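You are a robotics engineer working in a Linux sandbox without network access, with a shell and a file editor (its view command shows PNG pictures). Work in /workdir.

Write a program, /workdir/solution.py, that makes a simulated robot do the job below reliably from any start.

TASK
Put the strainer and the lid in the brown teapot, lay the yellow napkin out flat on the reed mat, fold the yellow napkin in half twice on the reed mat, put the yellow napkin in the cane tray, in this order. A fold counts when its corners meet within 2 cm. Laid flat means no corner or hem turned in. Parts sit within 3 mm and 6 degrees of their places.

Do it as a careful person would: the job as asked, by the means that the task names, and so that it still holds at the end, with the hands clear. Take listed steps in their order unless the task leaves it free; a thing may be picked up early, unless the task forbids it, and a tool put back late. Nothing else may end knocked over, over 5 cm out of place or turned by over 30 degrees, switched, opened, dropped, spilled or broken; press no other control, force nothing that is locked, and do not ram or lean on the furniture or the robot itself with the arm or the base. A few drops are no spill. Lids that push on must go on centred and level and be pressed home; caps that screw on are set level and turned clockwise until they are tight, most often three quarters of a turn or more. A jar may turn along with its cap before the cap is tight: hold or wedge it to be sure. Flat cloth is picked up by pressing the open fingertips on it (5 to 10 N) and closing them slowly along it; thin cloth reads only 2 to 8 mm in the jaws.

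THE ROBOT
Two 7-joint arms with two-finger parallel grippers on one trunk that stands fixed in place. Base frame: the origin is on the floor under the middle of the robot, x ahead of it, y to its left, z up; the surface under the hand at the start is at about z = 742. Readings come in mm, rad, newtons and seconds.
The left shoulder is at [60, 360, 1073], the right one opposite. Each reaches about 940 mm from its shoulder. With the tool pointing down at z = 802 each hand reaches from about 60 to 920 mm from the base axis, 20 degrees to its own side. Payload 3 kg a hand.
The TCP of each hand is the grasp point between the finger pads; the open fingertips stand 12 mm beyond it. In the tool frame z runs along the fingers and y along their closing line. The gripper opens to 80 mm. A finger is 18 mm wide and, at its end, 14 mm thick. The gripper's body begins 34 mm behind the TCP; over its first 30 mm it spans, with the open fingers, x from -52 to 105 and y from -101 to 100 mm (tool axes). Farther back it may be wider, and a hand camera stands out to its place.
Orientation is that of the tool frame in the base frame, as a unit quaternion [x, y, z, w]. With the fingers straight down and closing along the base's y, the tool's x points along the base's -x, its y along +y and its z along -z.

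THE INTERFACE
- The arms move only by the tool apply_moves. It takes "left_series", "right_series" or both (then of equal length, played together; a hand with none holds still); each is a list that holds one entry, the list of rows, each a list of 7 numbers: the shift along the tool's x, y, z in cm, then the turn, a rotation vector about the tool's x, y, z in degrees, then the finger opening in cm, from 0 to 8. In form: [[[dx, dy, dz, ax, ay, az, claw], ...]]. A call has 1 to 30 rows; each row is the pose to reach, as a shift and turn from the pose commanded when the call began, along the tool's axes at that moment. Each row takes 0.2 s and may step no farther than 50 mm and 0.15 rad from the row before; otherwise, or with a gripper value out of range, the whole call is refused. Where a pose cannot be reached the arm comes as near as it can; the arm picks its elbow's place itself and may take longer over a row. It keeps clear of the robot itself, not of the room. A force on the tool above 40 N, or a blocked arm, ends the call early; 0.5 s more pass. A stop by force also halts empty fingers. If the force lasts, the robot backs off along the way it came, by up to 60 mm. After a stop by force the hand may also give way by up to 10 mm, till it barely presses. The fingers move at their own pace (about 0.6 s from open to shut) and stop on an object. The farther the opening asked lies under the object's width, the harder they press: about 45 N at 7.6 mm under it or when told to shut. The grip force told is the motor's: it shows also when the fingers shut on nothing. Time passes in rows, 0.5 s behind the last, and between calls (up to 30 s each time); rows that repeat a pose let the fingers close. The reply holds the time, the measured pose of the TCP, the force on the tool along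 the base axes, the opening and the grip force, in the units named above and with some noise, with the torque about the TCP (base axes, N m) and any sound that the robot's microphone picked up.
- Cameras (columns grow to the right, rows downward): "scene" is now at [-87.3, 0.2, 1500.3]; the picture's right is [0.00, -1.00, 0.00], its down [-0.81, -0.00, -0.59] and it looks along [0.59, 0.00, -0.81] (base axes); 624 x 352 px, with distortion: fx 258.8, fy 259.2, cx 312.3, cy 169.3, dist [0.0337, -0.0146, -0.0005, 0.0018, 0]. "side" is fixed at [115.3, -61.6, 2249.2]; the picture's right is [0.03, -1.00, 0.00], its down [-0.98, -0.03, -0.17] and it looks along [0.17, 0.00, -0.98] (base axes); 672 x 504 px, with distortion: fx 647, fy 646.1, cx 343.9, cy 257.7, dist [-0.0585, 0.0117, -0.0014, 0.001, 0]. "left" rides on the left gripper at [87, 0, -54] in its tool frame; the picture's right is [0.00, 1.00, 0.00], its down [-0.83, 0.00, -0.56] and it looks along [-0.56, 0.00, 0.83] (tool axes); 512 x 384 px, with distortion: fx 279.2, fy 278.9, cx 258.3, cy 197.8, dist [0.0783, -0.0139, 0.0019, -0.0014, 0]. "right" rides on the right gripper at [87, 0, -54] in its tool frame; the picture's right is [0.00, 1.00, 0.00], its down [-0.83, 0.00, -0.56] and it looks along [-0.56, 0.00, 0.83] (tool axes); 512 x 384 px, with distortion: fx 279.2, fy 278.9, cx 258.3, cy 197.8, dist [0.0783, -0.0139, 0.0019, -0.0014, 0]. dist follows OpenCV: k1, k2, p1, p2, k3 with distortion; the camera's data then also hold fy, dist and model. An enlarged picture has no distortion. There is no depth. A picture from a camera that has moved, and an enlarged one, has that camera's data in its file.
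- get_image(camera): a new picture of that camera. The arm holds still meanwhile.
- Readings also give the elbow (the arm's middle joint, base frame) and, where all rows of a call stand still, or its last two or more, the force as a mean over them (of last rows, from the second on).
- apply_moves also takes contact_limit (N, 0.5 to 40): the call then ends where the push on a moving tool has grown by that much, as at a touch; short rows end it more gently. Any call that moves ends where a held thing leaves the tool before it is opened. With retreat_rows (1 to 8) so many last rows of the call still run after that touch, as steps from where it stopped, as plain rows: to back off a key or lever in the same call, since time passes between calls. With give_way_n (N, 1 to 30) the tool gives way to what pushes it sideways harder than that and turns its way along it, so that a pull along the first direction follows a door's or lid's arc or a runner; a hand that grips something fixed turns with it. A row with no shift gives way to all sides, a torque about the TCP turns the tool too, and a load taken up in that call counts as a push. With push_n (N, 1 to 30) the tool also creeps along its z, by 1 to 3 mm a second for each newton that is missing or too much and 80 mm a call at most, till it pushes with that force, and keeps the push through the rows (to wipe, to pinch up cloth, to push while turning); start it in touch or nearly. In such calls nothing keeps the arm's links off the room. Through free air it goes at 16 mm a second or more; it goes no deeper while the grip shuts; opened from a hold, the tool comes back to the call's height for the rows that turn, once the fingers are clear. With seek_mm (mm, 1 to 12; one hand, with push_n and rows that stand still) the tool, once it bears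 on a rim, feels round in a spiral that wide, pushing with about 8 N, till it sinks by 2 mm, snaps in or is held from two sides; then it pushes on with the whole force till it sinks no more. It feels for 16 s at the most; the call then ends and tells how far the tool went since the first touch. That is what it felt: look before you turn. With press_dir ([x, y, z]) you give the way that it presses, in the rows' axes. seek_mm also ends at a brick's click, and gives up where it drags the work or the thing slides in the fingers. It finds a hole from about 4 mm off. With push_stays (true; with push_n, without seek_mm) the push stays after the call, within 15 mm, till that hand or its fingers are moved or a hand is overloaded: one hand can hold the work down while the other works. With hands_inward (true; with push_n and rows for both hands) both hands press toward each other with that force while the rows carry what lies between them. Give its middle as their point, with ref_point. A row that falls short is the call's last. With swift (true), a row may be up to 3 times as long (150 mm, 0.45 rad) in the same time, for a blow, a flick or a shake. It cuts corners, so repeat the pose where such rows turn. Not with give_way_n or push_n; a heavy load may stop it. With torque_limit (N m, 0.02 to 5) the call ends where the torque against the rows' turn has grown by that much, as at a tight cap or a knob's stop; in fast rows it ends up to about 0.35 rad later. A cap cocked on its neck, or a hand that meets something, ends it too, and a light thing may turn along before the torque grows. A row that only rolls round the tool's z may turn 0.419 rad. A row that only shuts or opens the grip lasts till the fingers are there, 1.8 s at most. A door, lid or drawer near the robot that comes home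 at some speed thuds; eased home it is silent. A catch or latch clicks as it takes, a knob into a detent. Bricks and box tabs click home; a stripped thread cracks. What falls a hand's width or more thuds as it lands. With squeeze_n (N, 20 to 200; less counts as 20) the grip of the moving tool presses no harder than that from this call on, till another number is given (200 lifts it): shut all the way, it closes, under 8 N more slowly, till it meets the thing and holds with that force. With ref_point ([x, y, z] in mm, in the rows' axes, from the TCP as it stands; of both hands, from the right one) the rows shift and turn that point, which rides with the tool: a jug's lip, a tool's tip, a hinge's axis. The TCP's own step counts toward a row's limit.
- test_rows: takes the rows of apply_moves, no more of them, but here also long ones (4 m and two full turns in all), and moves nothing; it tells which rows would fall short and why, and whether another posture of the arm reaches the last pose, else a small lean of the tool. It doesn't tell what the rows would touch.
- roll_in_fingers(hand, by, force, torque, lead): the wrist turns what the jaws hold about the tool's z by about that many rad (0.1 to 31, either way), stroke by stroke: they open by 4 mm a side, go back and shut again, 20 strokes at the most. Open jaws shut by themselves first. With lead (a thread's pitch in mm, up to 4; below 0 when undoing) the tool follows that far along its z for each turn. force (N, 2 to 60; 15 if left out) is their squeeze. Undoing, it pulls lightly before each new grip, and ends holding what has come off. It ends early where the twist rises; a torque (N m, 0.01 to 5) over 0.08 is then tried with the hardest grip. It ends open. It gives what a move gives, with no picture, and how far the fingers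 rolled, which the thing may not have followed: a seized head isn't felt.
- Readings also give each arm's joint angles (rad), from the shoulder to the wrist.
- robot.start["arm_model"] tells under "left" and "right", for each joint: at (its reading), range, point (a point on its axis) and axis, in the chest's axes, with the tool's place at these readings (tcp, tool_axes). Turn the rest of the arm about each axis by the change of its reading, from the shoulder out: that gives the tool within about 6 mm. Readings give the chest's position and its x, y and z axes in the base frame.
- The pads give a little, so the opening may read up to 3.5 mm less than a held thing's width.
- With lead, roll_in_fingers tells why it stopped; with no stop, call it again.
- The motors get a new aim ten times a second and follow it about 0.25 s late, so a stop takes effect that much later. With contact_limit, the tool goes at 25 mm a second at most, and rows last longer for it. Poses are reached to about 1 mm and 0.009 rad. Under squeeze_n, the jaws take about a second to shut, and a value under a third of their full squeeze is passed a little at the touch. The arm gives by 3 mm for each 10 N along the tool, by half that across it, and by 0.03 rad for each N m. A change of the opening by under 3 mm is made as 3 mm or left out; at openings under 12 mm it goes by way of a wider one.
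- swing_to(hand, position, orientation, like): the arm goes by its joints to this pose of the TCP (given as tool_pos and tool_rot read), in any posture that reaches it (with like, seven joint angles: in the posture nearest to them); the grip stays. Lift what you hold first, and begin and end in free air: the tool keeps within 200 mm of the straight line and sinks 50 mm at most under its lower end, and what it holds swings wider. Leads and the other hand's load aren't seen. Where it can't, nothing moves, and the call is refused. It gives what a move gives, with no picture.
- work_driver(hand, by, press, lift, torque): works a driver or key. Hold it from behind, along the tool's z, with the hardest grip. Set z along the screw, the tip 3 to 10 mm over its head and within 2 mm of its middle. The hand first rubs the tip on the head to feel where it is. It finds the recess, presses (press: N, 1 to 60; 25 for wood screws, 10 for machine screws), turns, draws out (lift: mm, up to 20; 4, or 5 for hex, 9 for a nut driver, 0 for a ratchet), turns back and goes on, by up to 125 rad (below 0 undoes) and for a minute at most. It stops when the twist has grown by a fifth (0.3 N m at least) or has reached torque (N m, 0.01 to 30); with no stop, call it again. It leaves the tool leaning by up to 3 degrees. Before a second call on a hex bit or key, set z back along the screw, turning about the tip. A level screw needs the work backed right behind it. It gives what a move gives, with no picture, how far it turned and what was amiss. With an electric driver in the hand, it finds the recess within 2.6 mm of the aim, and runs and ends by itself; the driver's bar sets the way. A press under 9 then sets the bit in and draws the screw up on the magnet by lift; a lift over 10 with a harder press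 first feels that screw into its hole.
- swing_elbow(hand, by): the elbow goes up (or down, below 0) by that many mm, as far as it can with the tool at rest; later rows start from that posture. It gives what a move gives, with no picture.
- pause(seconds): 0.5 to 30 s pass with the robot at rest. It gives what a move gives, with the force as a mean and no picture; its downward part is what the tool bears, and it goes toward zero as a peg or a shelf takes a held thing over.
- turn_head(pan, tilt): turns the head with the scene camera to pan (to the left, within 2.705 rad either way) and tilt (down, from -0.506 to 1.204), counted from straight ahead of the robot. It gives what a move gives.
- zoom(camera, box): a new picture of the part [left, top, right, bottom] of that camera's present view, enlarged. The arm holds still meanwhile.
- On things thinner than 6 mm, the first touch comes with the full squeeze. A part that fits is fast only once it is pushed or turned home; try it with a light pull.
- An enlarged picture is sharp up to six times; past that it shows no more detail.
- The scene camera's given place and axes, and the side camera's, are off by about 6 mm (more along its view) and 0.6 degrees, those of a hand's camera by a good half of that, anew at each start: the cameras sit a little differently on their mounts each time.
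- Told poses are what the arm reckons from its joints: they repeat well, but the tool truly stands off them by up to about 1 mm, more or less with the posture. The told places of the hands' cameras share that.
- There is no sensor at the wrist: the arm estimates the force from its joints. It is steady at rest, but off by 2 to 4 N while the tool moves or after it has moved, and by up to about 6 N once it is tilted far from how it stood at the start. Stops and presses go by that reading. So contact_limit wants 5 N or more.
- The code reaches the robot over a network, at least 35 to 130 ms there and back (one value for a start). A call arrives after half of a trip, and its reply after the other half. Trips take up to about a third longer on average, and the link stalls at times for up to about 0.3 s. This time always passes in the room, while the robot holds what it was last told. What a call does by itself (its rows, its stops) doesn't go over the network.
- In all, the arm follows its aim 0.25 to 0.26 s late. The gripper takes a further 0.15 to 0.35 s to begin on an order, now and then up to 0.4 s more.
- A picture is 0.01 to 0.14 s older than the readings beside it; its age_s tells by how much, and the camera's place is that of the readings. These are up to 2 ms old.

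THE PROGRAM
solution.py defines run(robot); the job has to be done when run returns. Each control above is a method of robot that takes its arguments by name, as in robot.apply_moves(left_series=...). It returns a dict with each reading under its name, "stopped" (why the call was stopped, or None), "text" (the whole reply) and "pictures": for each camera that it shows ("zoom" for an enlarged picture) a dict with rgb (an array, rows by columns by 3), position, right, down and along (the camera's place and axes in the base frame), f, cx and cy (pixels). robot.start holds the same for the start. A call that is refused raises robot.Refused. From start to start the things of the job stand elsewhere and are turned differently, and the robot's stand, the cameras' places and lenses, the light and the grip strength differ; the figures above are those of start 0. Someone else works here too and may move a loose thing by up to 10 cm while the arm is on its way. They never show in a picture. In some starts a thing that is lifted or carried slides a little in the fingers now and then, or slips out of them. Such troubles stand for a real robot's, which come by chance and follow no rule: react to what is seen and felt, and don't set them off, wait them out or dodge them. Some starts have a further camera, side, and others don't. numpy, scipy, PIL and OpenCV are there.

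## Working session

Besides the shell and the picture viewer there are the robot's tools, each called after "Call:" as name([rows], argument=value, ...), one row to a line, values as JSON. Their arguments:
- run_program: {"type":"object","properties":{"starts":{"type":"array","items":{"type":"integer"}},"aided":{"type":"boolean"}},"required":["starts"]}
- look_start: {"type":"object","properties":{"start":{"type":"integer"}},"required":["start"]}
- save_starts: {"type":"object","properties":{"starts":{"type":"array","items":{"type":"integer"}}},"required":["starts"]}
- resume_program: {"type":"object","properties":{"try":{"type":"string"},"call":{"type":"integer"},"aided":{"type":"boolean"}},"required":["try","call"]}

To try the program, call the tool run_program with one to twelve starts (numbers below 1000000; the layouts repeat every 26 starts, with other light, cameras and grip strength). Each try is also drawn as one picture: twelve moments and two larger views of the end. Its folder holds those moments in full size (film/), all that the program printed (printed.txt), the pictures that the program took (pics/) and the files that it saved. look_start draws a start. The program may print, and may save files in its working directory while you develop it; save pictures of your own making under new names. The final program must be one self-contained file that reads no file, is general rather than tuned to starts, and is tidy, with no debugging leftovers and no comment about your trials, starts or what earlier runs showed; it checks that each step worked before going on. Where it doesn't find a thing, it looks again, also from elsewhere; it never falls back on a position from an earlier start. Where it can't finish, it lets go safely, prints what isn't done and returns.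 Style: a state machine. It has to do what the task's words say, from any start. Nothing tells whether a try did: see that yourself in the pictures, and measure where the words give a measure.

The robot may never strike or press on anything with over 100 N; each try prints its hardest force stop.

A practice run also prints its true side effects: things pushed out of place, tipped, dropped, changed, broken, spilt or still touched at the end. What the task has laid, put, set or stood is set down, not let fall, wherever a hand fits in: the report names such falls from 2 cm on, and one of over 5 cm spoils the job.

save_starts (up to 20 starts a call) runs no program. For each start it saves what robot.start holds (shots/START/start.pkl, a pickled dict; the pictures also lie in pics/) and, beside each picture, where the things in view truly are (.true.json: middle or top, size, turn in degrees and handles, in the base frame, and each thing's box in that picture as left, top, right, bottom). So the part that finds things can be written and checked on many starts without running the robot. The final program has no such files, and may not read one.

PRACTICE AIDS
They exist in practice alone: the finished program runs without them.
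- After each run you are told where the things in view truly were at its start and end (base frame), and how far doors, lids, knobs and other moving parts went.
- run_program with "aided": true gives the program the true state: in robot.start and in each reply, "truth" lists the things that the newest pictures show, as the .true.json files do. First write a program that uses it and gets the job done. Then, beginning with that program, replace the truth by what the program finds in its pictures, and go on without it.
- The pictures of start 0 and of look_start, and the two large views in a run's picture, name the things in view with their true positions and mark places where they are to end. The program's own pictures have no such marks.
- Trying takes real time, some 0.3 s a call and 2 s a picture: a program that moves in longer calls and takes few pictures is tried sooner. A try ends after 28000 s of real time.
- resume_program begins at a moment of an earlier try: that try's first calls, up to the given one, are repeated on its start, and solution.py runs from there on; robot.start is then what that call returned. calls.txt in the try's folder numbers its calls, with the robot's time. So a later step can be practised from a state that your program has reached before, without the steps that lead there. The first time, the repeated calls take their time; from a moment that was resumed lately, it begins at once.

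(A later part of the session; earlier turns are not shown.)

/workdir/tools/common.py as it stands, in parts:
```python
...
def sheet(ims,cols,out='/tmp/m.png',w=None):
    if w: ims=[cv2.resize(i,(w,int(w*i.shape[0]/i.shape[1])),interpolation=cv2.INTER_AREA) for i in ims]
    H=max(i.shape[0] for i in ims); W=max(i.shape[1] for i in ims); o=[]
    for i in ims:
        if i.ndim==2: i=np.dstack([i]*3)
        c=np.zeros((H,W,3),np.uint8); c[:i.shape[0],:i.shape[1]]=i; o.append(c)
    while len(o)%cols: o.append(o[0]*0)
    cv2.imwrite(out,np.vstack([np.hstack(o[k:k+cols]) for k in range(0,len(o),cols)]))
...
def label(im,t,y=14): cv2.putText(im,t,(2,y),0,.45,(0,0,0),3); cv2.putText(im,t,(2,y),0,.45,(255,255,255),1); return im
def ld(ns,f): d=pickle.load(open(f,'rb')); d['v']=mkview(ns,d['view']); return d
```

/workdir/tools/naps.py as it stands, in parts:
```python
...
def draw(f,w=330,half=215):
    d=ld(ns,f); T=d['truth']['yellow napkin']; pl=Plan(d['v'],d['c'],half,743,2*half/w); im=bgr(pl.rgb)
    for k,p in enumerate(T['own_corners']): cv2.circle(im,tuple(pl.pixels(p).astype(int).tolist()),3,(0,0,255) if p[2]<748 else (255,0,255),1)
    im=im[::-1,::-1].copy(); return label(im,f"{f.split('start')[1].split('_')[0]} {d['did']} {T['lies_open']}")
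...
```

```bash
cd /workdir/dev; cat p_eyes.py p_teapot.py
```

```text
# ---------------------------------------------------------------- the table and what stands on it

TABLE_Z, MAT_Z, TRAY_Z, TRAY_RIM_Z = 740.0, 742.0, 745.0, 760.0
MAT_HALF = 220.0
TRAY_SIZE = np.array([360.0, 220.0])
MAT = rectangle(np.full(2, 2 * MAT_HALF), blueness)
TRAY = rectangle(TRAY_SIZE, blueness)

# A round thing shows an edge this high over its foot, and is brown or not at the probe's radius.
Round = namedtuple("Round", "edge height probe brown")
MOUTH = Round(circle(26.2, brightness), 77.0, 30.0, True)
SEATED_LID = Round(circle(30.3, darkness), 9.0, 21.0, True)
KNOB = Round(circle(6.0, not_brown), 33.0, 14.0, True)
# A part is gripped this high over its foot, from this opening to this width; seated, its foot is at this z.
Part = namedtuple("Part", "name look height grip claw width seat")
STRAINER = Part("strainer", Round(circle(23.0, brightness), 55.0, 26.0, False), 57.0, 53.0, 80.0, 57.8, 780.0)
LID = Part("lid", Round(circle(30.3, not_brown), 9.0, 21.0, True), 33.0, 30.5, 50.0, 17.0, 830.0)


def find_round(view, thing, near, half, floor, apart_from=None, least=0.45):
    """The foot of the round thing within half of near, or None; floor gives the height under a place."""
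    plan = Plan(view, near, half + 36, floor(near) + thing.height, max(half / 220, 0.7))
    score = match(plan, thing.edge)
    if apart_from is not None:
        score[np.linalg.norm(plan.grid - apart_from, axis=-1) < 70] = 0
    for _ in range(4):
        spot, matched = best_place(plan, score)
        score[np.linalg.norm(plan.grid - spot, axis=-1) < 15] = 0
        middle, fitted = fit_circle(view, thing.edge, at(spot, floor(spot) + thing.height), 0.1)
        ring = np.c_[middle[:2] + thing.probe * thing.edge.normals, np.full(len(thing.edge.normals), middle[2])]
        uv = np.clip(view.pixels(ring), 0, view.size - 1).astype(int)
        brown = np.percentile(not_brown(view.rgb[uv[:, 1], uv[:, 0]]), 30) < -0.2
        if (matched + fitted) / 2 > least and brown == thing.brown:
            return middle - thing.height * UP
    return None


class Eyes:
    """Takes the hand cameras over the table and corrects their pictures."""

    SIGHT_LINE = unit([-0.46, 0.0, 0.89])  # in the tool frame, through a part of the picture clear of the fingers

    def __init__(self, arms):
        self.arms = arms
        self.errors = {camera: np.zeros(6) for camera in (*HANDS, "scene")}
        self.gains = {camera: np.ones(3) for camera in self.errors}  # they make the mat look grey
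        self.lens, self.mount = {}, {}
        for hand in HANDS:
            position, rotation = arms.pose(hand)
            self.lens[hand] = lens = View(arms.robot.start["pictures"][hand])
            self.mount[hand] = (lens.position - position) @ rotation, lens.axes @ rotation

    def view(self, camera):
        picture = self.arms.call("get_image", camera=camera)["pictures"][camera]
        return View(picture, self.gains[camera]).remounted(self.errors[camera])

    def close_up(self, hand, middle, half):
        """An enlarged view of the square about the middle."""
        position, rotation = self.arms.pose(hand)
        lens = copy.copy(self.lens[hand])
        lens.position, lens.axes = position + rotation @ self.mount[hand][0], self.mount[hand][1] @ rotation.T
        uv = np.clip(lens.pixels(middle + half * np.array([[1, 1, 0], [1, -1, 0], [-1, 1, 0], [-1, -1, 0]])), 0, lens.size)
        if np.ptp(uv, axis=0).min() < 40:
            return self.view(hand)
        reply = self.arms.call("zoom", camera=hand, box=[int(v) for v in (*uv.min(0), *uv.max(0))])
        return View(reply["pictures"]["zoom"], self.gains[hand]).remounted(self.errors[hand])

    def station(self, hand, target, yaw, distance):
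        """The pose from which the camera looks at the target as steeply as the arm allows."""
        hinge = at(-across(along(self.arms.bearing(hand, target))), 0)
        stops = []
        for lean in sorted(range(-24, 49, 3), key=abs):
            rotation = turn(hinge, lean) @ tool(yaw, -27)
            stops.append(To(target - rotation @ (self.mount[hand][0] + distance * self.SIGHT_LINE), rotation, 80.0))
        return min(stops, key=lambda stop: max(abs(self.arms.spare(hand, *stop[:2]) - 125), 110))

    def parked(self, hand, clear_of):
        """A pose on the hand's own side, well away from that place."""
        return To(np.array([600.0, SIDE[hand] * max(440, SIDE[hand] * clear_of[1] + 430), 960.0]), tool(-30 * SIDE[hand]), 80.0)

    def go_over(self, target, hand=None, yaw=0.0, distance=430.0):
        """Brings a camera over the target and tells whose it is."""
        hand = hand or HANDS[int(target[1] < -30)]
        stop = self.station(hand, target, yaw, distance)
        self.arms.travel({hand: stop, other(hand): self.parked(other(hand), stop.position)})
        return hand


class Stuck(Exception):
    """The job cannot go on."""


class Table:
    """Where the mat, the tray and the teapot are."""

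    def __init__(self, arms, eyes):
        self.arms, self.eyes = arms, eyes
        self.mat = self.tray = self.pot = None
        self.tray_yaw = 0.0

    def find_mat(self):
        """Finds the mat, and by its edges and its colour sets the hand cameras right."""
        yaws = range(-12, 13, 3)
        for pan, tilt in ((None, None), (0.0, 0.85), (-0.4, 0.75), (0.4, 0.75)):
            if pan is not None:
                self.arms.travel({h: self.eyes.parked(h, [0, 250 * SIDE[h]]) for h in HANDS})
                self.arms.call("turn_head", pan=pan, tilt=tilt)
            middle, _, share = find_rectangle(self.eyes.view("scene"), MAT, at([650, 0], MAT_Z), np.array([550, 750]), yaws)
            if share < 0.55:
                continue
            views = [(h, self.eyes.view(self.eyes.go_over(middle, h, yaw)))
                     for h, yaw in (("right", 0), ("right", 90), ("left", -90), ("left", 0))]
            middle, yaw, _ = find_rectangle(views[0][1], MAT, middle, 320, yaws)
            self.mat, errors, share = calibrate(views, MAT, middle, yaw)
            if share > 0.8:
                self.eyes.errors.update(errors)
                for hand, view in views:
                    plan = Plan(view, self.mat, 200, MAT_Z, 4.0)
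                    red, yellow = np.median(tint(plan.rgb[plan.seen]), 0)
                    self.eyes.gains[hand] = np.exp([-red, 0.0, yellow])
                return
        raise Stuck("the reed mat was not found")

    def find_tray(self):
        """Finds the cane tray beside the mat, and the teapot by its mouth or by what is in it."""
        for shift, yaw in (((0, -350), 90), ((-30, -350), 0), ((-70, -480), 0)):
            near = at(self.mat + shift, TRAY_RIM_Z)
            view = self.eyes.view(self.eyes.go_over(near, "right", yaw))
            middle, self.tray_yaw, share = find_rectangle(view, TRAY, near, 330, range(-30, 31, 3))
            self.tray = middle[:2]
            pot = self.pot_in(view, self.tray, 300)
            self.pot = self.pot if pot is None else pot
            if share > 0.4 and self.pot is not None:
                return
        raise Stuck("the cane tray with the teapot was not found")

    def pot_in(self, view, near, half):
        for thing, z in ((STRAINER.look, STRAINER.seat), (MOUTH, TRAY_Z)):
            foot = find_round(view, thing, near, half, lambda _: z)
            if foot is not None:
                return foot[:2]
        return None

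    def in_tray(self, points, margin=0.0):
        local = (np.asarray(points)[..., :2] - self.tray) @ turn(UP, self.tray_yaw)[:2, :2]
        return (np.abs(local) < TRAY_SIZE / 2 + margin).all(-1)

    def on_mat(self, points, margin=0.0):
        return (np.abs(np.asarray(points)[..., :2] - self.mat) < MAT_HALF + margin).all(-1)

    def floor(self, spot):
        return MAT_Z if self.on_mat(spot, 8) else TRAY_Z if self.in_tray(spot) else TABLE_Z

    def has_room(self, position, rotation):
        """True if the gripper's body keeps clear of the table and the teapot."""
        lowest = position[2] + min(rotation[2] @ (x, y, -34) for x in (-52, 105) for y in (-101, 101))
        x, y, _ = (at(self.pot, position[2] + 34) - position) @ rotation
        return lowest > MAT_Z and np.hypot(max(-52 - x, x - 105, 0), max(abs(y) - 101, 0)) >= np.interp(lowest, (830, 850, 875), (98, 45, 0))

    def places(self, first):
        """Where to look for a thing: where it was last, then all over the table."""
        shifts = ((70, 340), (0, 0), (0, -350), (250, 300), (-100, 430), (250, -100))
        return ([] if first is None else [first[:2]]) + [self.mat + shift for shift in shifts]

    def napkin_in(self, view, near, half, scale=1.0):
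        plan = Plan(view, near, half, self.floor(near) + 1, scale)
        return Outline(plan, self.in_tray(plan.grid, 12))


# ---------------------------------------------------------------- the strainer and the lid

class TeapotStates:
    """The left hand fetches a part to the mat, the right hand seats it in the teapot."""

    LOW_CARRY = 16.0

    def find_part(self):
        self.count("finding the " + self.part.name, 10)
        for place in self.table.places(self.spot):
            view = self.eyes.view(self.eyes.go_over(at(place, MAT_Z)))
            self.spot = find_round(view, self.part.look, place, 330, self.table.floor, self.table.pot)
            if self.spot is not None:
                self.note_clutter(view, place)
                return self.pick_part
        raise Stuck(f"the {self.part.name} was not found standing on the table")

    def note_clutter(self, view, place):
        """Notes what a carried part has to keep clear of, as (point, room, height)."""
        napkin = self.table.napkin_in(view, place, 380, 2.0)
        lid = find_round(view, LID.look, place, 330, self.table.floor, self.table.pot) if self.part is STRAINER else None
        if napkin.found:
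            self.napkin_at = napkin.middle
            self.clutter["napkin"] = [(point, 45.0, 65.0) for point in napkin.edge[::15]]
        if lid is not None:
            self.clutter["lid"] = [(lid[:2], 85.0, LID.height)]

    def lift_over(self, points):
        """How high a part has to be carried along these points."""
        heights = [height for things in self.clutter.values() for point, room, height in things
                   if np.linalg.norm(points - point, axis=1).min() < room]
        return self.LOW_CARRY + max(heights + [TRAY_RIM_Z - TABLE_Z] * int(self.table.in_tray(points, 35).any()), default=0.0)

    def grasp_point(self, spot, rotation):
        return spot + (self.part.grip - 6) * UP - 6 * rotation[:, 2] + 6 * rotation[2, 0] * rotation[:, 0]

    def choose_hand(self):
        """The right hand, held as the teapot needs it, if it reaches the part so; else the left."""
        rotation = self.arms.leaned("right", at(self.table.pot, 840), tool(90))
        if self.arms.spare("right", self.grasp_point(self.spot, rotation), rotation) > 0:
            return "right", rotation
        bearing = self.arms.bearing("left", self.spot)
        options = [tool(bearing)] + [tool(bearing - 180, -tilt) for tilt in range(4, 49, 2)]
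        return "left", next((r for r in options if self.arms.spare("left", self.grasp_point(self.spot, r), r) > -6), options[-1])

    def pick_part(self):
        self.count("gripping the " + self.part.name, 14)
        arms, part = self.arms, self.part
        self.hand, rotation = hand, _ = self.choose_hand()
        hover, back = self.grasp_point(self.spot, rotation) - 75 * rotation[:, 2], -rotation[:, 2]
        above = at(hover, max(hover[2], SAFE_HEIGHT))
        arms.travel({hand: To(above, arms.leaned(hand, above, rotation), part.claw),
                     other(hand): self.eyes.parked(other(hand), self.spot)})
        arms.move({hand: [To(hover, rotation)]}, rest=1)
        seen = self.see_part(hand, 75)
        if seen is None:
            return self.find_part
        moved, self.spot = dist(seen, self.spot), seen
        if moved > 25:
            return self.pick_part
        grasp = self.grasp_point(seen, rotation)
        arms.move({hand: [To(grasp + 30 * back, step=25)]})
        arrived = arms.move({hand: [To(grasp, step=5)]}, contact_limit=7)
        still = self.see_part(hand, 45, least=0.26)
        if arrived and still is not None and dist(still, seen) < 8:
            offset = seen - arms.pose(hand)[0]
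            self.foot = offset - rotation[:, 1] * (offset @ rotation[:, 1])
            arms.move({hand: [To(claw=0.0), To()]}, squeeze_n=25)
            if self.holds_part():
                return self.seat_part if hand == "right" else self.set_part_on_mat
        self.let_part_go()
        return self.pick_part

    def on_pot(self, spot):
        return dist(spot[:2], self.table.pot) < 30

    def see_part(self, hand, half, **options):
        view = self.eyes.close_up(hand, self.spot + self.part.look.height * UP, half)
        if self.on_pot(self.spot):
            return self.lid_on_pot(view)
        return find_round(view, self.part.look, self.spot, half, self.table.floor, self.table.pot, **options)

    def lid_on_pot(self, view):
        """The foot of the lid on the teapot, by its knob or else by its rim."""
        found = (find_round(view, look, self.table.pot, 25, lambda _: LID.seat, least=least) for look, least in ((KNOB, 0.6), (SEATED_LID, 0.35)))
        return next((foot for foot in found if foot is not None), None)

    def holds_part(self):
        return abs(self.arms.opening(self.hand) - self.part.width) < 3

    def let_part_go(self):
        position, rotation = self.arms.aim[self.hand]
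        self.arms.move({self.hand: [To(claw=self.part.claw), To(), To(position - 70 * rotation[:, 2], step=25)]}, squeeze_n=200)

    def carry(self, *feet, step=28.0, **options):
        """Takes the part's foot through these points. True if it is still in the fingers."""
        self.arms.move({self.hand: [To(foot - self.foot, step=step) for foot in feet]}, **options)
        self.spot = self.arms.pose(self.hand)[0] + self.foot
        return self.holds_part()

    def part_slipped(self):
        self.arms.move({self.hand: [To(self.arms.shifted(self.hand, 50 * UP), step=25)]}, squeeze_n=200)
        return self.check_seat if dist(self.spot[:2], self.table.pot) < 90 else self.find_part

    def set_part_on_mat(self):
        """Puts the part down where both hands reach it."""
        def way(goal):
            return np.linspace(start[:2], goal, 25)

        start = self.spot
        goals = [self.table.mat + (x, y) for x in range(-150, 151, 30) for y in range(-60, 151, 30)]
        goal = min(goals, key=lambda g: dist(g, (590, -20)) + 3 * self.lift_over(way(g)) + 30 * self.lift_over(g[None]))
        height = TABLE_Z + self.lift_over(way(goal))
        if not (self.carry(at(start[:2] + 5 * unit(goal - start[:2]), height), step=12)
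                and self.carry(at(goal, height), at(goal, MAT_Z + 13))
                and self.carry(at(goal, MAT_Z - 5), step=4, contact_limit=5)):
            return self.part_slipped
        self.let_part_go()
        self.spot = at(goal, MAT_Z)
        return self.pick_part

    def seat_part(self):
        """Carries the part low to the teapot, looks at its mouth, and lowers the part until it bears."""
        part, table = self.part, self.table
        start, over = self.spot, (825.0 if part is STRAINER else STRAINER.seat + STRAINER.height) + 20
        gate = table.pot + unit(start[:2] - table.pot) * min(210, dist(start[:2], table.pot))
        low = max(TABLE_Z + self.lift_over(np.linspace(start[:2], gate, 25)), start[2] + self.LOW_CARRY)
        if not (self.carry(at(start, low), step=12) and self.carry(at(gate, low), at(gate, over))):
            return self.part_slipped
        for _ in range(2):
            if not self.carry(at(table.pot + (0, 50), over), rest=1):
                return self.part_slipped
            pot = table.pot_in(self.eyes.close_up("right", at(table.pot, over - 22), 60), table.pot, 60)
            if pot is None:
                break
            table.pot = pot
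            if not self.carry(at(pot, over - 2), step=20):
                return self.part_slipped
            self.arms.settle("right")
            aim = self.arms.aim["right"][0] + self.foot
            if not self.carry(at(aim, part.seat - 6), step=5, contact_limit=6):
                return self.part_slipped
            if -4 < self.spot[2] - part.seat < (20 if part is STRAINER else 4.5):
                self.let_part_go()
                return self.check_seat
            if not self.carry(at(aim, over), step=12):
                return self.part_slipped
        return self.put_part_back if self.carry(at(table.pot + (0, 210), over)) else self.part_slipped

    def put_part_back(self):
        following = self.set_part_on_mat()
        self.table.find_tray()
        return following

    def check_seat(self):
        table = self.table
        view = self.eyes.close_up(self.eyes.go_over(at(table.pot, 840), "right", 90, 170), at(table.pot, 840), 70)
        ring = find_round(view, STRAINER.look, table.pot, 70, lambda _: STRAINER.seat)
        if self.part is STRAINER and ring is not None:
            table.pot, self.part = ring[:2], LID
            self.spot = None
            self.clutter.pop("lid", None)
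            self.done("put the strainer in the teapot")
            return self.find_part
        lid = self.lid_on_pot(view) if self.part is LID and ring is None else None
        if lid is None:
            return self.find_part
        if dist(lid[:2], table.pot) > 2.6:
            self.spot = lid
            return self.pick_part
        self.done("put the lid on the teapot")
        return self.spread
```

```bash
cd /workdir/dev; cat d_trace.py x_lab.py x_exp.py; cat ../tools/mk.sh; ls ../tools; ls /workdir; ls /workdir/tries | tail -30
```

```text
# ======== development only
import os, time, pickle, re, json, traceback
np.set_printoptions(precision=1, suppress=True, linewidth=200)
T0=time.time(); LOG=open('log.txt','a'); START=int((re.findall(r'start(\d+)',os.getcwd()) or [0])[-1])
TRUTH={}; NCALL=[0]; NOW=[0.]; STATE=['']; JOB=[None]; HOOK={}
def log(*a): print(f'[{NCALL[0]} {NOW[0]:.0f}s {time.time()-T0:.0f}]',*a,file=LOG,flush=True)
def note_truth(r):
    for t in r.get('truth',[]): TRUTH[t['name']]=t
def cloth():
    n=TRUTH.get('yellow napkin')
    if not n: return ''
    C=np.array(n['own_corners']); D=np.linalg.norm(C[:,None]-C,axis=-1)
    return f"open {n['lies_open']} near {np.sort(D,1)[:,1].max():.0f} all {D.max():.0f} {C.astype(int).tolist()}"
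def parts(): return [(k[-6:],TRUTH[k]['centre'],TRUTH[k]['tilt']) for k in ('teapot strainer','brown teapot lid','brown teapot') if k in TRUTH]
def hands(): 
    a=JOB[0].arms; return ' '.join(f"{h[0].upper()}{a.pose(h)[0]} F{a.force(h)} o{a.opening(h)} g{a.grip(h)}" for h in HANDS)
class Spy:
    def __init__(s,robot): s.r=robot; s.start=robot.start; s.Refused=robot.Refused; note_truth(robot.start)
    def __getattr__(s,name):
        def f(**a):
            NCALL[0]+=1
            try: r=getattr(s.r,name)(**a)
            except s.Refused as e: log('   REFUSED',name,str(e)[:200]); raise
            note_truth(r); NOW[0]=r.get('t',NOW[0])
            if name=='apply_moves' and HOOK.get('text'): log(r['text'][:1500])
            if name=='swing_to': log('   SWING',a['hand'],'like' in a)
            if r.get('stopped'): log('   STOP',r['stopped'][:90],[r.get(h+'_opening') for h in HANDS])
            if name in('apply_moves','test_rows') and ('short' in r['text'] or 'sound' in r['text']): log('   TEXT' if name!='test_rows' else '   TEST',[l[:170] for l in r['text'].split('\n') if 'short' in l or 'sound' in l])
            if name=='apply_moves' and ('push_n' in a or 'contact_limit' in a): log('   moved',{k:v for k,v in a.items() if k in('push_n','contact_limit')},*[f"{h[0].upper()}{np.array(r[h+'_tool_pos'])} F{np.array(r[h+'_ft_force'])} o{r[h+'_opening']}" for h in HANDS if h+'_series' in a])
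            return r
        return f
def wrap_method(cls,name,after):
    old=getattr(cls,name)
    def new(self,*a,**k):
        r=old(self,*a,**k); after(self,r,*a,**k); return r
    new.__name__=name; setattr(cls,name,new)
def _moved(s,r,ways,*a,**k):
    off={h:(round(dist(s.pose(h)[0],s.aim[h][0]),1),round(float(Rotation.from_matrix(s.aim[h][1].T@s.pose(h)[1]).magnitude()),3)) for h in ways}
    if not r or any(a>3.5 and s.pose(h)[0][2]>775 or b>.03 for h,(a,b) in off.items()): log('   move',r,off)
wrap_method(Arms,'move',_moved)
def keep(tag,view,**more):
    t=JOB[0].table
    pickle.dump(dict(view={**view.__dict__,'rgb':view.rgb.astype(np.float16)},truth=dict(TRUTH),state=STATE[0],mat=t.mat,tray=t.tray,tray_yaw=t.tray_yaw,pot=t.pot,**more),open(f'v{NCALL[0]:04d}_{STATE[0]}_{tag}.pkl','wb'))
LAST=[None]
def _seen(s,r,cam,*a): LAST[0]=(r,cam); (STATE[0] in('survey','find_part','pick_part','seat_part','check_seat','fold_once','fold_again','stow') and keep(cam,r))
wrap_method(Eyes,'view',_seen); wrap_method(Eyes,'close_up',_seen)
def _napkin(s,o):
    keep('napkin',LAST[0][0],hand=LAST[0][1],c=o.middle,did=HOOK.get('did',''),held=s.held); b=o.box()
    log('NAPKIN after',HOOK.get('did',''),'area',round(o.area/841),'box',np.linalg.norm(b[1:],axis=1),'flaws',np.array([f.size for f in o.flaws()]) if o.area>6e4 else '',cloth())
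wrap_method(ClothWork,'see_napkin',_napkin)
wrap_method(ClothWork,'pinch',lambda s,r,g: log('   pinch',r,[(x.spot,round(x.yaw),x.tilt,int(x.out.any())) for x in g.values()],[s.arms.opening(h) for h in g]))
wrap_method(ClothWork,'press',lambda s,r,g: log('   press',[(round(float(r[h]-s.touch(g[h])[2]),1),float(s.arms.force(h)[2])) for h in g]))
wrap_method(ClothWork,'slide',lambda s,r,*a,**k: log('   slide',r,*a))
wrap_method(ClothWork,'lift',lambda s,r,w,**k: log('   lift',r,[(s.arms.opening(h),s.arms.grip(h)) for h in w],cloth() if STATE[0][:4] in('fold','stow') else ''))
wrap_method(FoldStates,'fold',lambda s,r,*a: log('   fold',r,s.napkin_at,s.crease_side))
wrap_method(TeapotStates,'see_part',lambda s,r,*a,**k: log('   see',r,parts()[int(s.part is LID):][:1]))
wrap_method(Table,'pot_in',lambda s,r,*a: log('   pot',r,parts()))
wrap_method(Table,'find_mat',lambda s,r: log('   mat',s.mat,TRUTH.get('reed mat',{}).get('top'),s.eyes.errors['left'],s.eyes.errors['right']))
wrap_method(Table,'find_tray',lambda s,r: log('   tray',s.tray,s.tray_yaw,TRUTH.get('cane tray',{}).get('centre')))
wrap_method(FoldStates,'crease',lambda s,r,*a: log('   crease',r))
_mv=Arms.move
def _move(s,ways,*a,**k):
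    r=_mv(s,ways,*a,**k)
    if STATE[0] in('fold_once','fold_again','stow') and s.pose(next(iter(ways)))[0][2]<830: log('     at',*[f"{h[0].upper()}{s.pose(h)[0]} F{s.force(h)[2]} o{s.opening(h)}" for h in ways],cloth())
    return r
Arms.move=_move
MEMO=('chance','tries','steps_done','spot','foot','hand','clutter','napkin_at','held','stalls','widest','quad','cures','folds','crease_side')
def memo(j): return dict(job={k:getattr(j,k) for k in MEMO},lid=j.part is LID,table={k:getattr(j.table,k) for k in('mat','tray','pot','tray_yaw')},eyes=dict(errors=j.eyes.errors,gains=j.eyes.gains,mount=j.eyes.mount,lens={h:v.__dict__ for h,v in j.eyes.lens.items()}),start={k:j.arms.robot.start[k] for k in('arm_model','chest position','pictures')},claw=j.arms.claw,aim=j.arms.aim,truth=dict(TRUTH))
def drive(j,state,limit):
    JOB[0]=j; prev=''
    try:
        while state and NOW[0]<limit and state.__name__!=HOOK.get('until'):
            STATE[0]=n=state.__name__
            if n in('spread','check_fold','find_part','check_stowed'): pickle.dump(memo(j),open(f'memo{NCALL[0]:04d}_{n}.pkl','wb'))
            if n in('drag','lay','comb','iron','turn_round','fold_once','fold_again','stow') or n=='centre' and prev!='comb': HOOK['did']=n+(str(j.worst) if n in('comb','iron') else '')
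            log('STATE',n,*(parts() if n in('check_seat','part_slipped') or n=='spread' and 'did' not in HOOK else []))
            state=state(); prev=n
            if state is None and HOOK.get('again'): log('DONE',cloth()); j.tries.clear(); state=j.start_over
    except Stuck as e: log('STUCK',e); print('Stuck',e)
    except Exception: log('CRASH',traceback.format_exc()); print(traceback.format_exc())
    j.withdraw(); log('END',j.steps_done,cloth()); print('steps',j.steps_done,'t',NOW[0])
def revive(robot,path):
    m=pickle.load(open(path,'rb')); r=robot.pause(seconds=0.5); robot.start={**r,**m['start']}; TRUTH.update(m['truth']); j=Job(robot)
    for k,v in m['job'].items(): setattr(j,k,v)
    for k,v in m['table'].items(): setattr(j.table,k,v)
    j.part=LID if m['lid'] else STRAINER; j.eyes.errors=m['eyes']['errors']; j.eyes.gains=m['eyes']['gains']; j.eyes.mount=m['eyes']['mount'];  JOB[0]=j; return j
def run(robot):
    j=Job(Spy(robot)); drive(j,j.survey,LIMIT)

def snap(j,tag,hands=HANDS):
    for h in hands:
        r=j.arms.call('get_image',camera=h); cv2.imwrite(f's{NCALL[0]:03d}_{tag}_{h}.png',r['pictures'][h]['rgb'][:,:,::-1])
    log('SNAP',tag,hands_(),cloth())
hands_=hands
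def C4(): return np.array(TRUTH['yellow napkin']['own_corners'],float)
def pairs1():
    C=C4()[:,:2]; return min((((0,1),(3,2)),((0,3),(1,2))),key=lambda ps:sum(dist(C[a],C[b]) for a,b in ps))
def err1(j):
    C=C4()[:,:2]; d=j.crease_side; out=[]
    for a,b in pairs1():
        if a not in j.top: a,b=b,a
        out.append((a,b,np.array([(C[a]-C[b])@-d,(C[a]-C[b])@across(d)])))
    return out
def nudge(j,spot,by,dz=-1.0,layers=2,claw=0.0):
    arms=j.arms; hand=max(HANDS,key=lambda h:-abs(arms.spare(h,at(spot,760),tool(0))-140)); yaw=arms.bearing(hand,spot)
    g=Grip(spot,yaw,j.tilt_to_reach(hand,spot,yaw),claw); up=CLOTH*(layers-1)
    if arms.pose(hand)[0][2]>800 or dist(arms.pose(other(hand))[0][:2],spot)<330:
        arms.travel({hand:j.approach({hand:g})[hand][0],other(hand):j.eyes.parked(other(hand),spot)})
    arms.move({hand:[To(j.touch(g,28),tool(yaw,g.tilt),claw),To(j.touch(g,up+4),step=12),To(j.touch(g,up+dz),step=3)]}); f=arms.force(hand); z=arms.pose(hand)[0][2]-j.touch(g,up)[2]
    e=g._replace(spot=spot+by)
    arms.move({hand:[To(j.touch(e,up+dz),step=5),To(j.touch(e,up+28),step=10)]})
    log('NUDGE',hand,spot,by,'dz',dz,round(z,1),f,cloth())
def gather2(j,pair,claw,force,tag,slow=6):
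    arms=j.arms; closing=[To(claw=c) for c in np.linspace(claw,0,int(claw/slow)+1)[1:]]; before=C4()
    opt=dict(push_n=force,press_dir=(arms.aim["left"][1].T@-UP).tolist())
    if not arms.move({h:3*[To()]+closing+2*[To()] for h in HANDS},**opt): arms.move({h:[To(claw=0.)]+3*[To()] for h in HANDS},**opt)
    log('drawn',np.linalg.norm((C4()-before)[:,:2],axis=1)); snap(j,tag+'shut')
    j.lift(j.joined([j.pair_stop(pair,8,step=3)]*2+[j.pair_stop(pair,45,step=8)]),rest=2); arms.take_stock(HANDS); snap(j,tag+'up')
def halfpair(j,inset=20,tilt=18):
    middle,short,_=j.napkin.box(); return Pair(middle,heading(short)%180,np.linalg.norm(short)-2*inset,tilt)
def after1(robot):
    j=revive(Spy(robot),'/workdir/runs/018_start9/memo0171_look_at_smoothing.pkl'); j.cures=np.zeros(8,int)
    j.crease_side=along(55.); j.top=[0,3]; j.folds=1; j.napkin_at=np.array([608.,-8]); STATE[0]='fold_again'; return j
def zsnap(j,tag,h):
    r=j.arms.call('zoom',camera=h,box=[256-96,225,256+96,369]); cv2.imwrite(f's{NCALL[0]:03d}_{tag}_{h}.png',r['pictures']['zoom']['rgb'][:,:,::-1])
def diags(): C=C4()[:,:2]; return round(dist(C[0],C[2])),round(dist(C[1],C[3]))

def snap(j,tag,hands=HANDS):
    for h in hands:
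        r=j.arms.call('get_image',camera=h); cv2.imwrite(f's{NCALL[0]:03d}_{tag}_{h}.png',r['pictures'][h]['rgb'][:,:,::-1])
    log('SNAP',tag,hands_(),cloth())
hands_=hands
def C4(): return np.array(TRUTH['yellow napkin']['own_corners'],float)
def pairs1():
    C=C4()[:,:2]; return min((((0,1),(3,2)),((0,3),(1,2))),key=lambda ps:sum(dist(C[a],C[b]) for a,b in ps))
def err1(j):
    C=C4()[:,:2]; d=j.crease_side; out=[]
    for a,b in pairs1():
        if a not in j.top: a,b=b,a
        out.append((a,b,np.array([(C[a]-C[b])@-d,(C[a]-C[b])@across(d)])))
    return out
def nudge(j,spot,by,dz=-1.0,layers=2,claw=0.0):
    arms=j.arms; hand=max(HANDS,key=lambda h:-abs(arms.spare(h,at(spot,760),tool(0))-140)); yaw=arms.bearing(hand,spot)
    g=Grip(spot,yaw,j.tilt_to_reach(hand,spot,yaw),claw); up=CLOTH*(layers-1)
    if arms.pose(hand)[0][2]>800 or dist(arms.pose(other(hand))[0][:2],spot)<330:
        arms.travel({hand:j.approach({hand:g})[hand][0],other(hand):j.eyes.parked(other(hand),spot)})
    arms.move({hand:[To(j.touch(g,28),tool(yaw,g.tilt),claw),To(j.touch(g,up+4),step=12),To(j.touch(g,up+dz),step=3)]}); f=arms.force(hand); z=arms.pose(hand)[0][2]-j.touch(g,up)[2]
    e=g._replace(spot=spot+by)
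    arms.move({hand:[To(j.touch(e,up+dz),step=5),To(j.touch(e,up+28),step=10)]})
    log('NUDGE',hand,spot,by,'dz',dz,round(z,1),f,cloth())
def gather2(j,pair,claw,force,tag,slow=6):
    arms=j.arms; closing=[To(claw=c) for c in np.linspace(claw,0,int(claw/slow)+1)[1:]]; before=C4()
    opt=dict(push_n=force,press_dir=(arms.aim["left"][1].T@-UP).tolist())
    if not arms.move({h:3*[To()]+closing+2*[To()] for h in HANDS},**opt): arms.move({h:[To(claw=0.)]+3*[To()] for h in HANDS},**opt)
    log('drawn',np.linalg.norm((C4()-before)[:,:2],axis=1)); snap(j,tag+'shut')
    j.lift(j.joined([j.pair_stop(pair,8,step=3)]*2+[j.pair_stop(pair,45,step=8)]),rest=2); arms.take_stock(HANDS); snap(j,tag+'up')
def halfpair(j,inset=20,tilt=18):
    middle,short,_=j.napkin.box(); return Pair(middle,heading(short)%180,np.linalg.norm(short)-2*inset,tilt)
def after1(robot):
    j=revive(Spy(robot),'/workdir/runs/018_start9/memo0171_look_at_smoothing.pkl'); j.cures=np.zeros(8,int)
    j.crease_side=along(55.); j.top=[0,3]; j.folds=1; j.napkin_at=np.array([608.,-8]); STATE[0]='fold_again'; return j
def zsnap(j,tag,h):
    r=j.arms.call('zoom',camera=h,box=[256-96,225,256+96,369]); cv2.imwrite(f's{NCALL[0]:03d}_{tag}_{h}.png',r['pictures']['zoom']['rgb'][:,:,::-1])
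def diags(): C=C4()[:,:2]; return round(dist(C[0],C[2])),round(dist(C[1],C[3]))
def run(robot):
    j=revive(Spy(robot),'/workdir/runs/018_start9/memo0171_look_at_smoothing.pkl'); j.cures=np.zeros(8,int); HOOK['until']='start_over'
    drive(j,j.spread,1e4)
#!/bin/bash
# mk.sh            clean build;   mk.sh LIMIT [extra.py]   development build
cd /workdir/dev; cat p_head.py p_core.py p_shapes.py p_outline.py p_eyes.py p_teapot.py p_cloth.py p_fold.py p_job.py > ../solution.py
if [ -n "$1" ]; then cat d_trace.py >> ../solution.py; echo "LIMIT=$1" >> ../solution.py; fi
if [ -n "$2" ]; then cat $2 >> ../solution.py; fi
python3 -m py_compile ../solution.py && wc -l ../solution.py
b.sh
common.py
corners.py
ex.py
fake.py
folds.py
mk.sh
mont.py
naps.py
ov2.py
overview.py
plans.py
rows.py
seq.py
smoke.py
snaps.py
sub.py
__pycache__
dev
dev_old
pics
runs
shots
solution.py
start0
toolsls: cannot access '/workdir/tries': No such file or directory
```

```bash
cd /workdir; cat tools/seq.py tools/naps.py tools/common.py tools/sub.py; ls runs | tail -40 | tr '\n' ' '; python3 tools/seq.py 020 | cut -c1-900
```

```text
import sys,glob,re
for f in sorted(glob.glob(f'/workdir/runs/{sys.argv[1]}*/log.txt')):
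    out=[]
    for l in open(f):
        m=re.search(r'\[(\d+) (\d+)s.*NAPKIN after (\S*) area (\d+).*flaws (\[.*?\])? open (\S+) near (\d+) all (\d+)',l)
        if m:
            d=m[3]; x=f"{d}:{m[6][1:] if m[6][0]=='0' else m[6]}"
            if m[5]: x+='/'+str(int(max(map(float,m[5][1:-1].split()))))
            if d[:4] in('fold','stow'): x+=f"({m[7] if d=='fold_once' else m[8]})@{m[2]}"
            if not out or out[-1].split('@')[0]!=x.split('@')[0]: out.append(x)
        elif 'STUCK' in l or 'CRASH' in l: out.append(l.strip()[:70])
        elif 'pinch False' in l: out.append('MISS')
        elif 'slide False' in l: out.append('noslide')
        elif 'part_slipped' in l: out.append('slip')
        elif ' DONE ' in l: out.append('DONE')
        elif 'STOP' in l and 'as much as' not in l and 'held thing' not in l: out.append('STOP')
        elif ' END ' in l: out.append('END'+l.split('END')[1][:2]+' t='+l.split()[1])
    print(f.split('/')[-2][4:],' '.join(out)); print()
import sys,json; sys.path.insert(0,'/workdir/tools')
from common import *
ns=allns(); globals().update(ns)
def draw(f,w=330,half=215):
    d=ld(ns,f); T=d['truth']['yellow napkin']; pl=Plan(d['v'],d['c'],half,743,2*half/w); im=bgr(pl.rgb)
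    for k,p in enumerate(T['own_corners']): cv2.circle(im,tuple(pl.pixels(p).astype(int).tolist()),3,(0,0,255) if p[2]<748 else (255,0,255),1)
    im=im[::-1,::-1].copy(); return label(im,f"{f.split('start')[1].split('_')[0]} {d['did']} {T['lies_open']}")
if __name__=='__main__':
    ims=[]
    for a in sys.argv[1:]:
        run,_,sl=a.partition(':'); fs=sorted(glob.glob(f'/workdir/runs/{run}/v*napkin.pkl'))
        ims+=[draw(f) for f in (eval(f'fs[{sl}]') if sl else fs)]
    sheet(ims,6)
import sys, glob, pickle, numpy as np, cv2, re
def load(*parts):
    ns={}; exec(compile(''.join(open(f'/workdir/dev/{p}.py').read() for p in parts),'parts','exec'),ns); return ns
def mkview(ns,d):
    v=ns['View'].__new__(ns['View']); v.__dict__.update(d); v.rgb=v.rgb.astype(np.float32); return v
def sheet(ims,cols,out='/tmp/m.png',w=None):
    if w: ims=[cv2.resize(i,(w,int(w*i.shape[0]/i.shape[1])),interpolation=cv2.INTER_AREA) for i in ims]
    H=max(i.shape[0] for i in ims); W=max(i.shape[1] for i in ims); o=[]
    for i in ims:
        if i.ndim==2: i=np.dstack([i]*3)
        c=np.zeros((H,W,3),np.uint8); c[:i.shape[0],:i.shape[1]]=i; o.append(c)
    while len(o)%cols: o.append(o[0]*0)
    cv2.imwrite(out,np.vstack([np.hstack(o[k:k+cols]) for k in range(0,len(o),cols)]))
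np.set_printoptions(precision=2, suppress=True, linewidth=200)
def allns(): return load('p_head','p_core','p_shapes','p_outline','p_eyes','p_teapot','p_cloth','p_fold','p_job')
def C(T,n): t=T[n]; return np.array(t.get('centre') or t['top'],float)
def bgr(rgb): return np.clip(rgb[:,:,::-1],0,255).astype(np.uint8).copy()
def label(im,t,y=14): cv2.putText(im,t,(2,y),0,.45,(0,0,0),3); cv2.putText(im,t,(2,y),0,.45,(255,255,255),1); return im
def ld(ns,f): d=pickle.load(open(f,'rb')); d['v']=mkview(ns,d['view']); return d
def sub(p,*pairs):
    p=f'/workdir/dev/{p}.py'; s=open(p).read()
    for a,b in pairs:
        assert s.count(a)==1,(p,a,s.count(a)); s=s.replace(a,b)
    open(p,'w').write(s)
def between(p,a,b,new):
    f=f'/workdir/dev/{p}.py'; s=open(f).read(); i=s.index(a); j=s.index(b,i) if b else len(s); open(f,'w').write(s[:i]+new+s[j:])
017_start14 017_start15 017_start2 017_start25 017_start3 017_start5 017_start7 017_start9 018_start0 018_start1 018_start11 018_start14 018_start19 018_start2 018_start25 018_start3 018_start4 018_start5 018_start7 018_start9 019_start9 020_start26 020_start28 020_start30 020_start31 020_start32 020_start34 020_start36 020_start38 020_start39 020_start42 020_start45 020_start46 021_start9 022_start9 023_start9 024_start9 025_start9 026_start9 027_start9 start26 :.21 drag:.17 drag:.32 lay:.36 lay:.78/63 lay:.88/60 comb0:.94/20 comb4:.94/15 iron4:.94/0 fold_once:.5(44)@382 lay:.47 lay:.52 lay:.9/41 comb6:.94/28 iron6:.88/8 comb0:.92/5 comb4:.93/2 iron4:.94/2 iron5:.91/2 fold_once:.48(18)@609 END 3 t=646s

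start28 :.23 drag:.35 lay:.35 MISS lay:.38 lay:.47 lay:.91/30 noslide turn_round:.91/36 comb0:.94/25 noslide turn_round:.94/22 comb0:.96/16 iron0:.97/0 fold_once:.51(32)@340 lay:.46 lay:.49 lay:.51 drag:.58 lay:.8/65 STOP MISS lay:.8/65 lay:.94/47 noslide turn_round:.74/78 lay:.94/49 comb6:.95/38 iron6:.97/35 comb6:.95/31 iron6:.96/31 MISS END 2 t=648s

start30 :.27 drag:.4 lay:.78/70 lay:.97/12 comb0:.96/10 iron0:.97/12 comb0:.97/11 iron0:.96/17 lay:.95/13 comb0:.96/12 iron0:.95/17 comb0:.96/13 iron0:.95/17 lay:.96/12 comb0:.96/11 iron0:.95/16 comb0:.96/12 iron0:.95/19 lay:.95/13 comb0:.95/12 iron0:.94/19 comb0:.95/13 iron0:.94/15 lay:.95/13 comb0:.96/12 iron0:.94/20 END 2 t=644s

start31 :.21 drag:.29 lay:.48 lay:.73/82 lay:.9/39 comb6:.96/16 comb4:.96/16 iron4:.96/15 comb4:.96/15 iron4:.96/15 lay:.93/15 comb0:.95/15 comb4:.94/15 iron4:.95/15 comb4:.95/15 iron4:.95/15 lay:.97/15 comb4:.96/16 iron4:.93/0 fold_once:.49(23)@528 fold_again:.24(35)@565 stow:.25(34)@586 END 4 t=649s

start32 slip [49 76s 134] STUCK the strainer was not found standing on the table END 0 t=79s

start34 :.21 drag:.35 lay:.46 lay:.91/25 noslide turn_round:.93/26 comb0:.97/0 fold_once:.52(35)@263 fold_again:.29(54)@300 MISS drag:.3 MISS drag:.3 MISS drag:.3 MISS drag:.29 MISS drag:.3 MISS drag:.3 MISS drag:.3 MISS drag:.3 MISS drag:.3 MISS drag:.3 MISS drag:.3 MISS drag:.3 MISS drag:.3 MISS drag:.3 MISS drag:.3 MISS drag:.29 MISS drag:.26 END 2 t=645s

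start36 :.29 drag:.28 drag:.36 lay:.69 lay:.7/53 lay:.95/24 comb6:.96/24 iron6:.96/0 fold_once:.49(18)@330 fold_again:.19(23)@363 drag:.19 drag:.33 drag:.17 drag:.3 lay:.32 lay:.35 lay:.38 lay:.39 lay:.36 lay:.42 END 2 t=648s

start38 slip slip :.2 drag:.37 lay:.35 drag:.3 lay:.43 lay:.85/55 comb2:.91/50 iron2:.91/50 comb2:.94/16 comb4:.93/16 iron4:.95/0 fold_once:.48(31)@399 drag:.42 lay:.63 lay:.81/57 comb2:.86/30 iron2:.86/30 comb2:.86/37 comb6:.88/47 iron6:.83/38 iron2:.83/38 lay:.92/31 comb2:.92/31 iron2:.92/31 comb2:.93/30 END 2 t=644s

start39 [139 186s 319] STUCK gripping the lid did not work END 1 t=195s

start42 :.24 drag:.39 lay:.66 lay:.92/34 comb2:.95/34 iron2:.95/29 comb6:.96/29 centre:.96/27 centre:.95/29 centre:.96/30 centre:.96/27 centre:.96/26 centre:.96/27 centre:.95/27 centre:.95/28 END 2 t=645s

start45 :.27 drag:.35 lay:.72/80 lay:.63 lay:.96/24 comb6:.98/1 comb2:.97/0 fold_once:.5(9)@291 fold_again:.25(25)@330 stow:.26(24)@349 stow:.26(23)@371 drag:.43 lay:.55 lay:.92/32 comb0:.96/28 comb4:.96/27 iron4:.92/16 comb4:.94/19 iron0:.95/16 iron4:.95/0 fold_once:.5(25)@588 fold_again:.27(27)@629 END 2 t=653s

start46 :.26 drag:.45 lay:.87/51 comb2:.95/2 iron2:.91/3 comb4:.94/1 iron4:.94/0 centre:.95/0 fold_once:.5(5)@278 fold_again:.26(20)@322 stow:.26(21)@344 stow:.25(55)@372 DONE stow:.25(55)@374 drag:.25 drag:.44 lay:.92/39 [224 472s 1666] CRASH Traceback (most recent call last): END 2 t=480s
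```

```bash
cd /workdir; cat > tools/big.py <<'E'
import sys; sys.path.insert(0,'/workdir/tools')
from naps import *
# big.py cols width RUN:idx,idx ...
ims=[]
for a in sys.argv[3:]:
    run,_,sl=a.partition(':'); fs=sorted(glob.glob(f'/workdir/runs/{run}/v*napkin.pkl'))
    for k in sl.split(','):
        im=draw(fs[int(k)],int(sys.argv[2]),185); d=ld(ns,fs[int(k)]); label(im,str([round(p[2]-742) for p in d['truth']['yellow napkin']['own_corners']])+' #'+k,30); ims.append(im)
sheet(ims,int(sys.argv[1]))
E
python3 tools/big.py 4 480 020_start30:3,4,5,7 020_start28:7,10,11,12 020_start26:6,7,8,9
```

```text
(no output)
```

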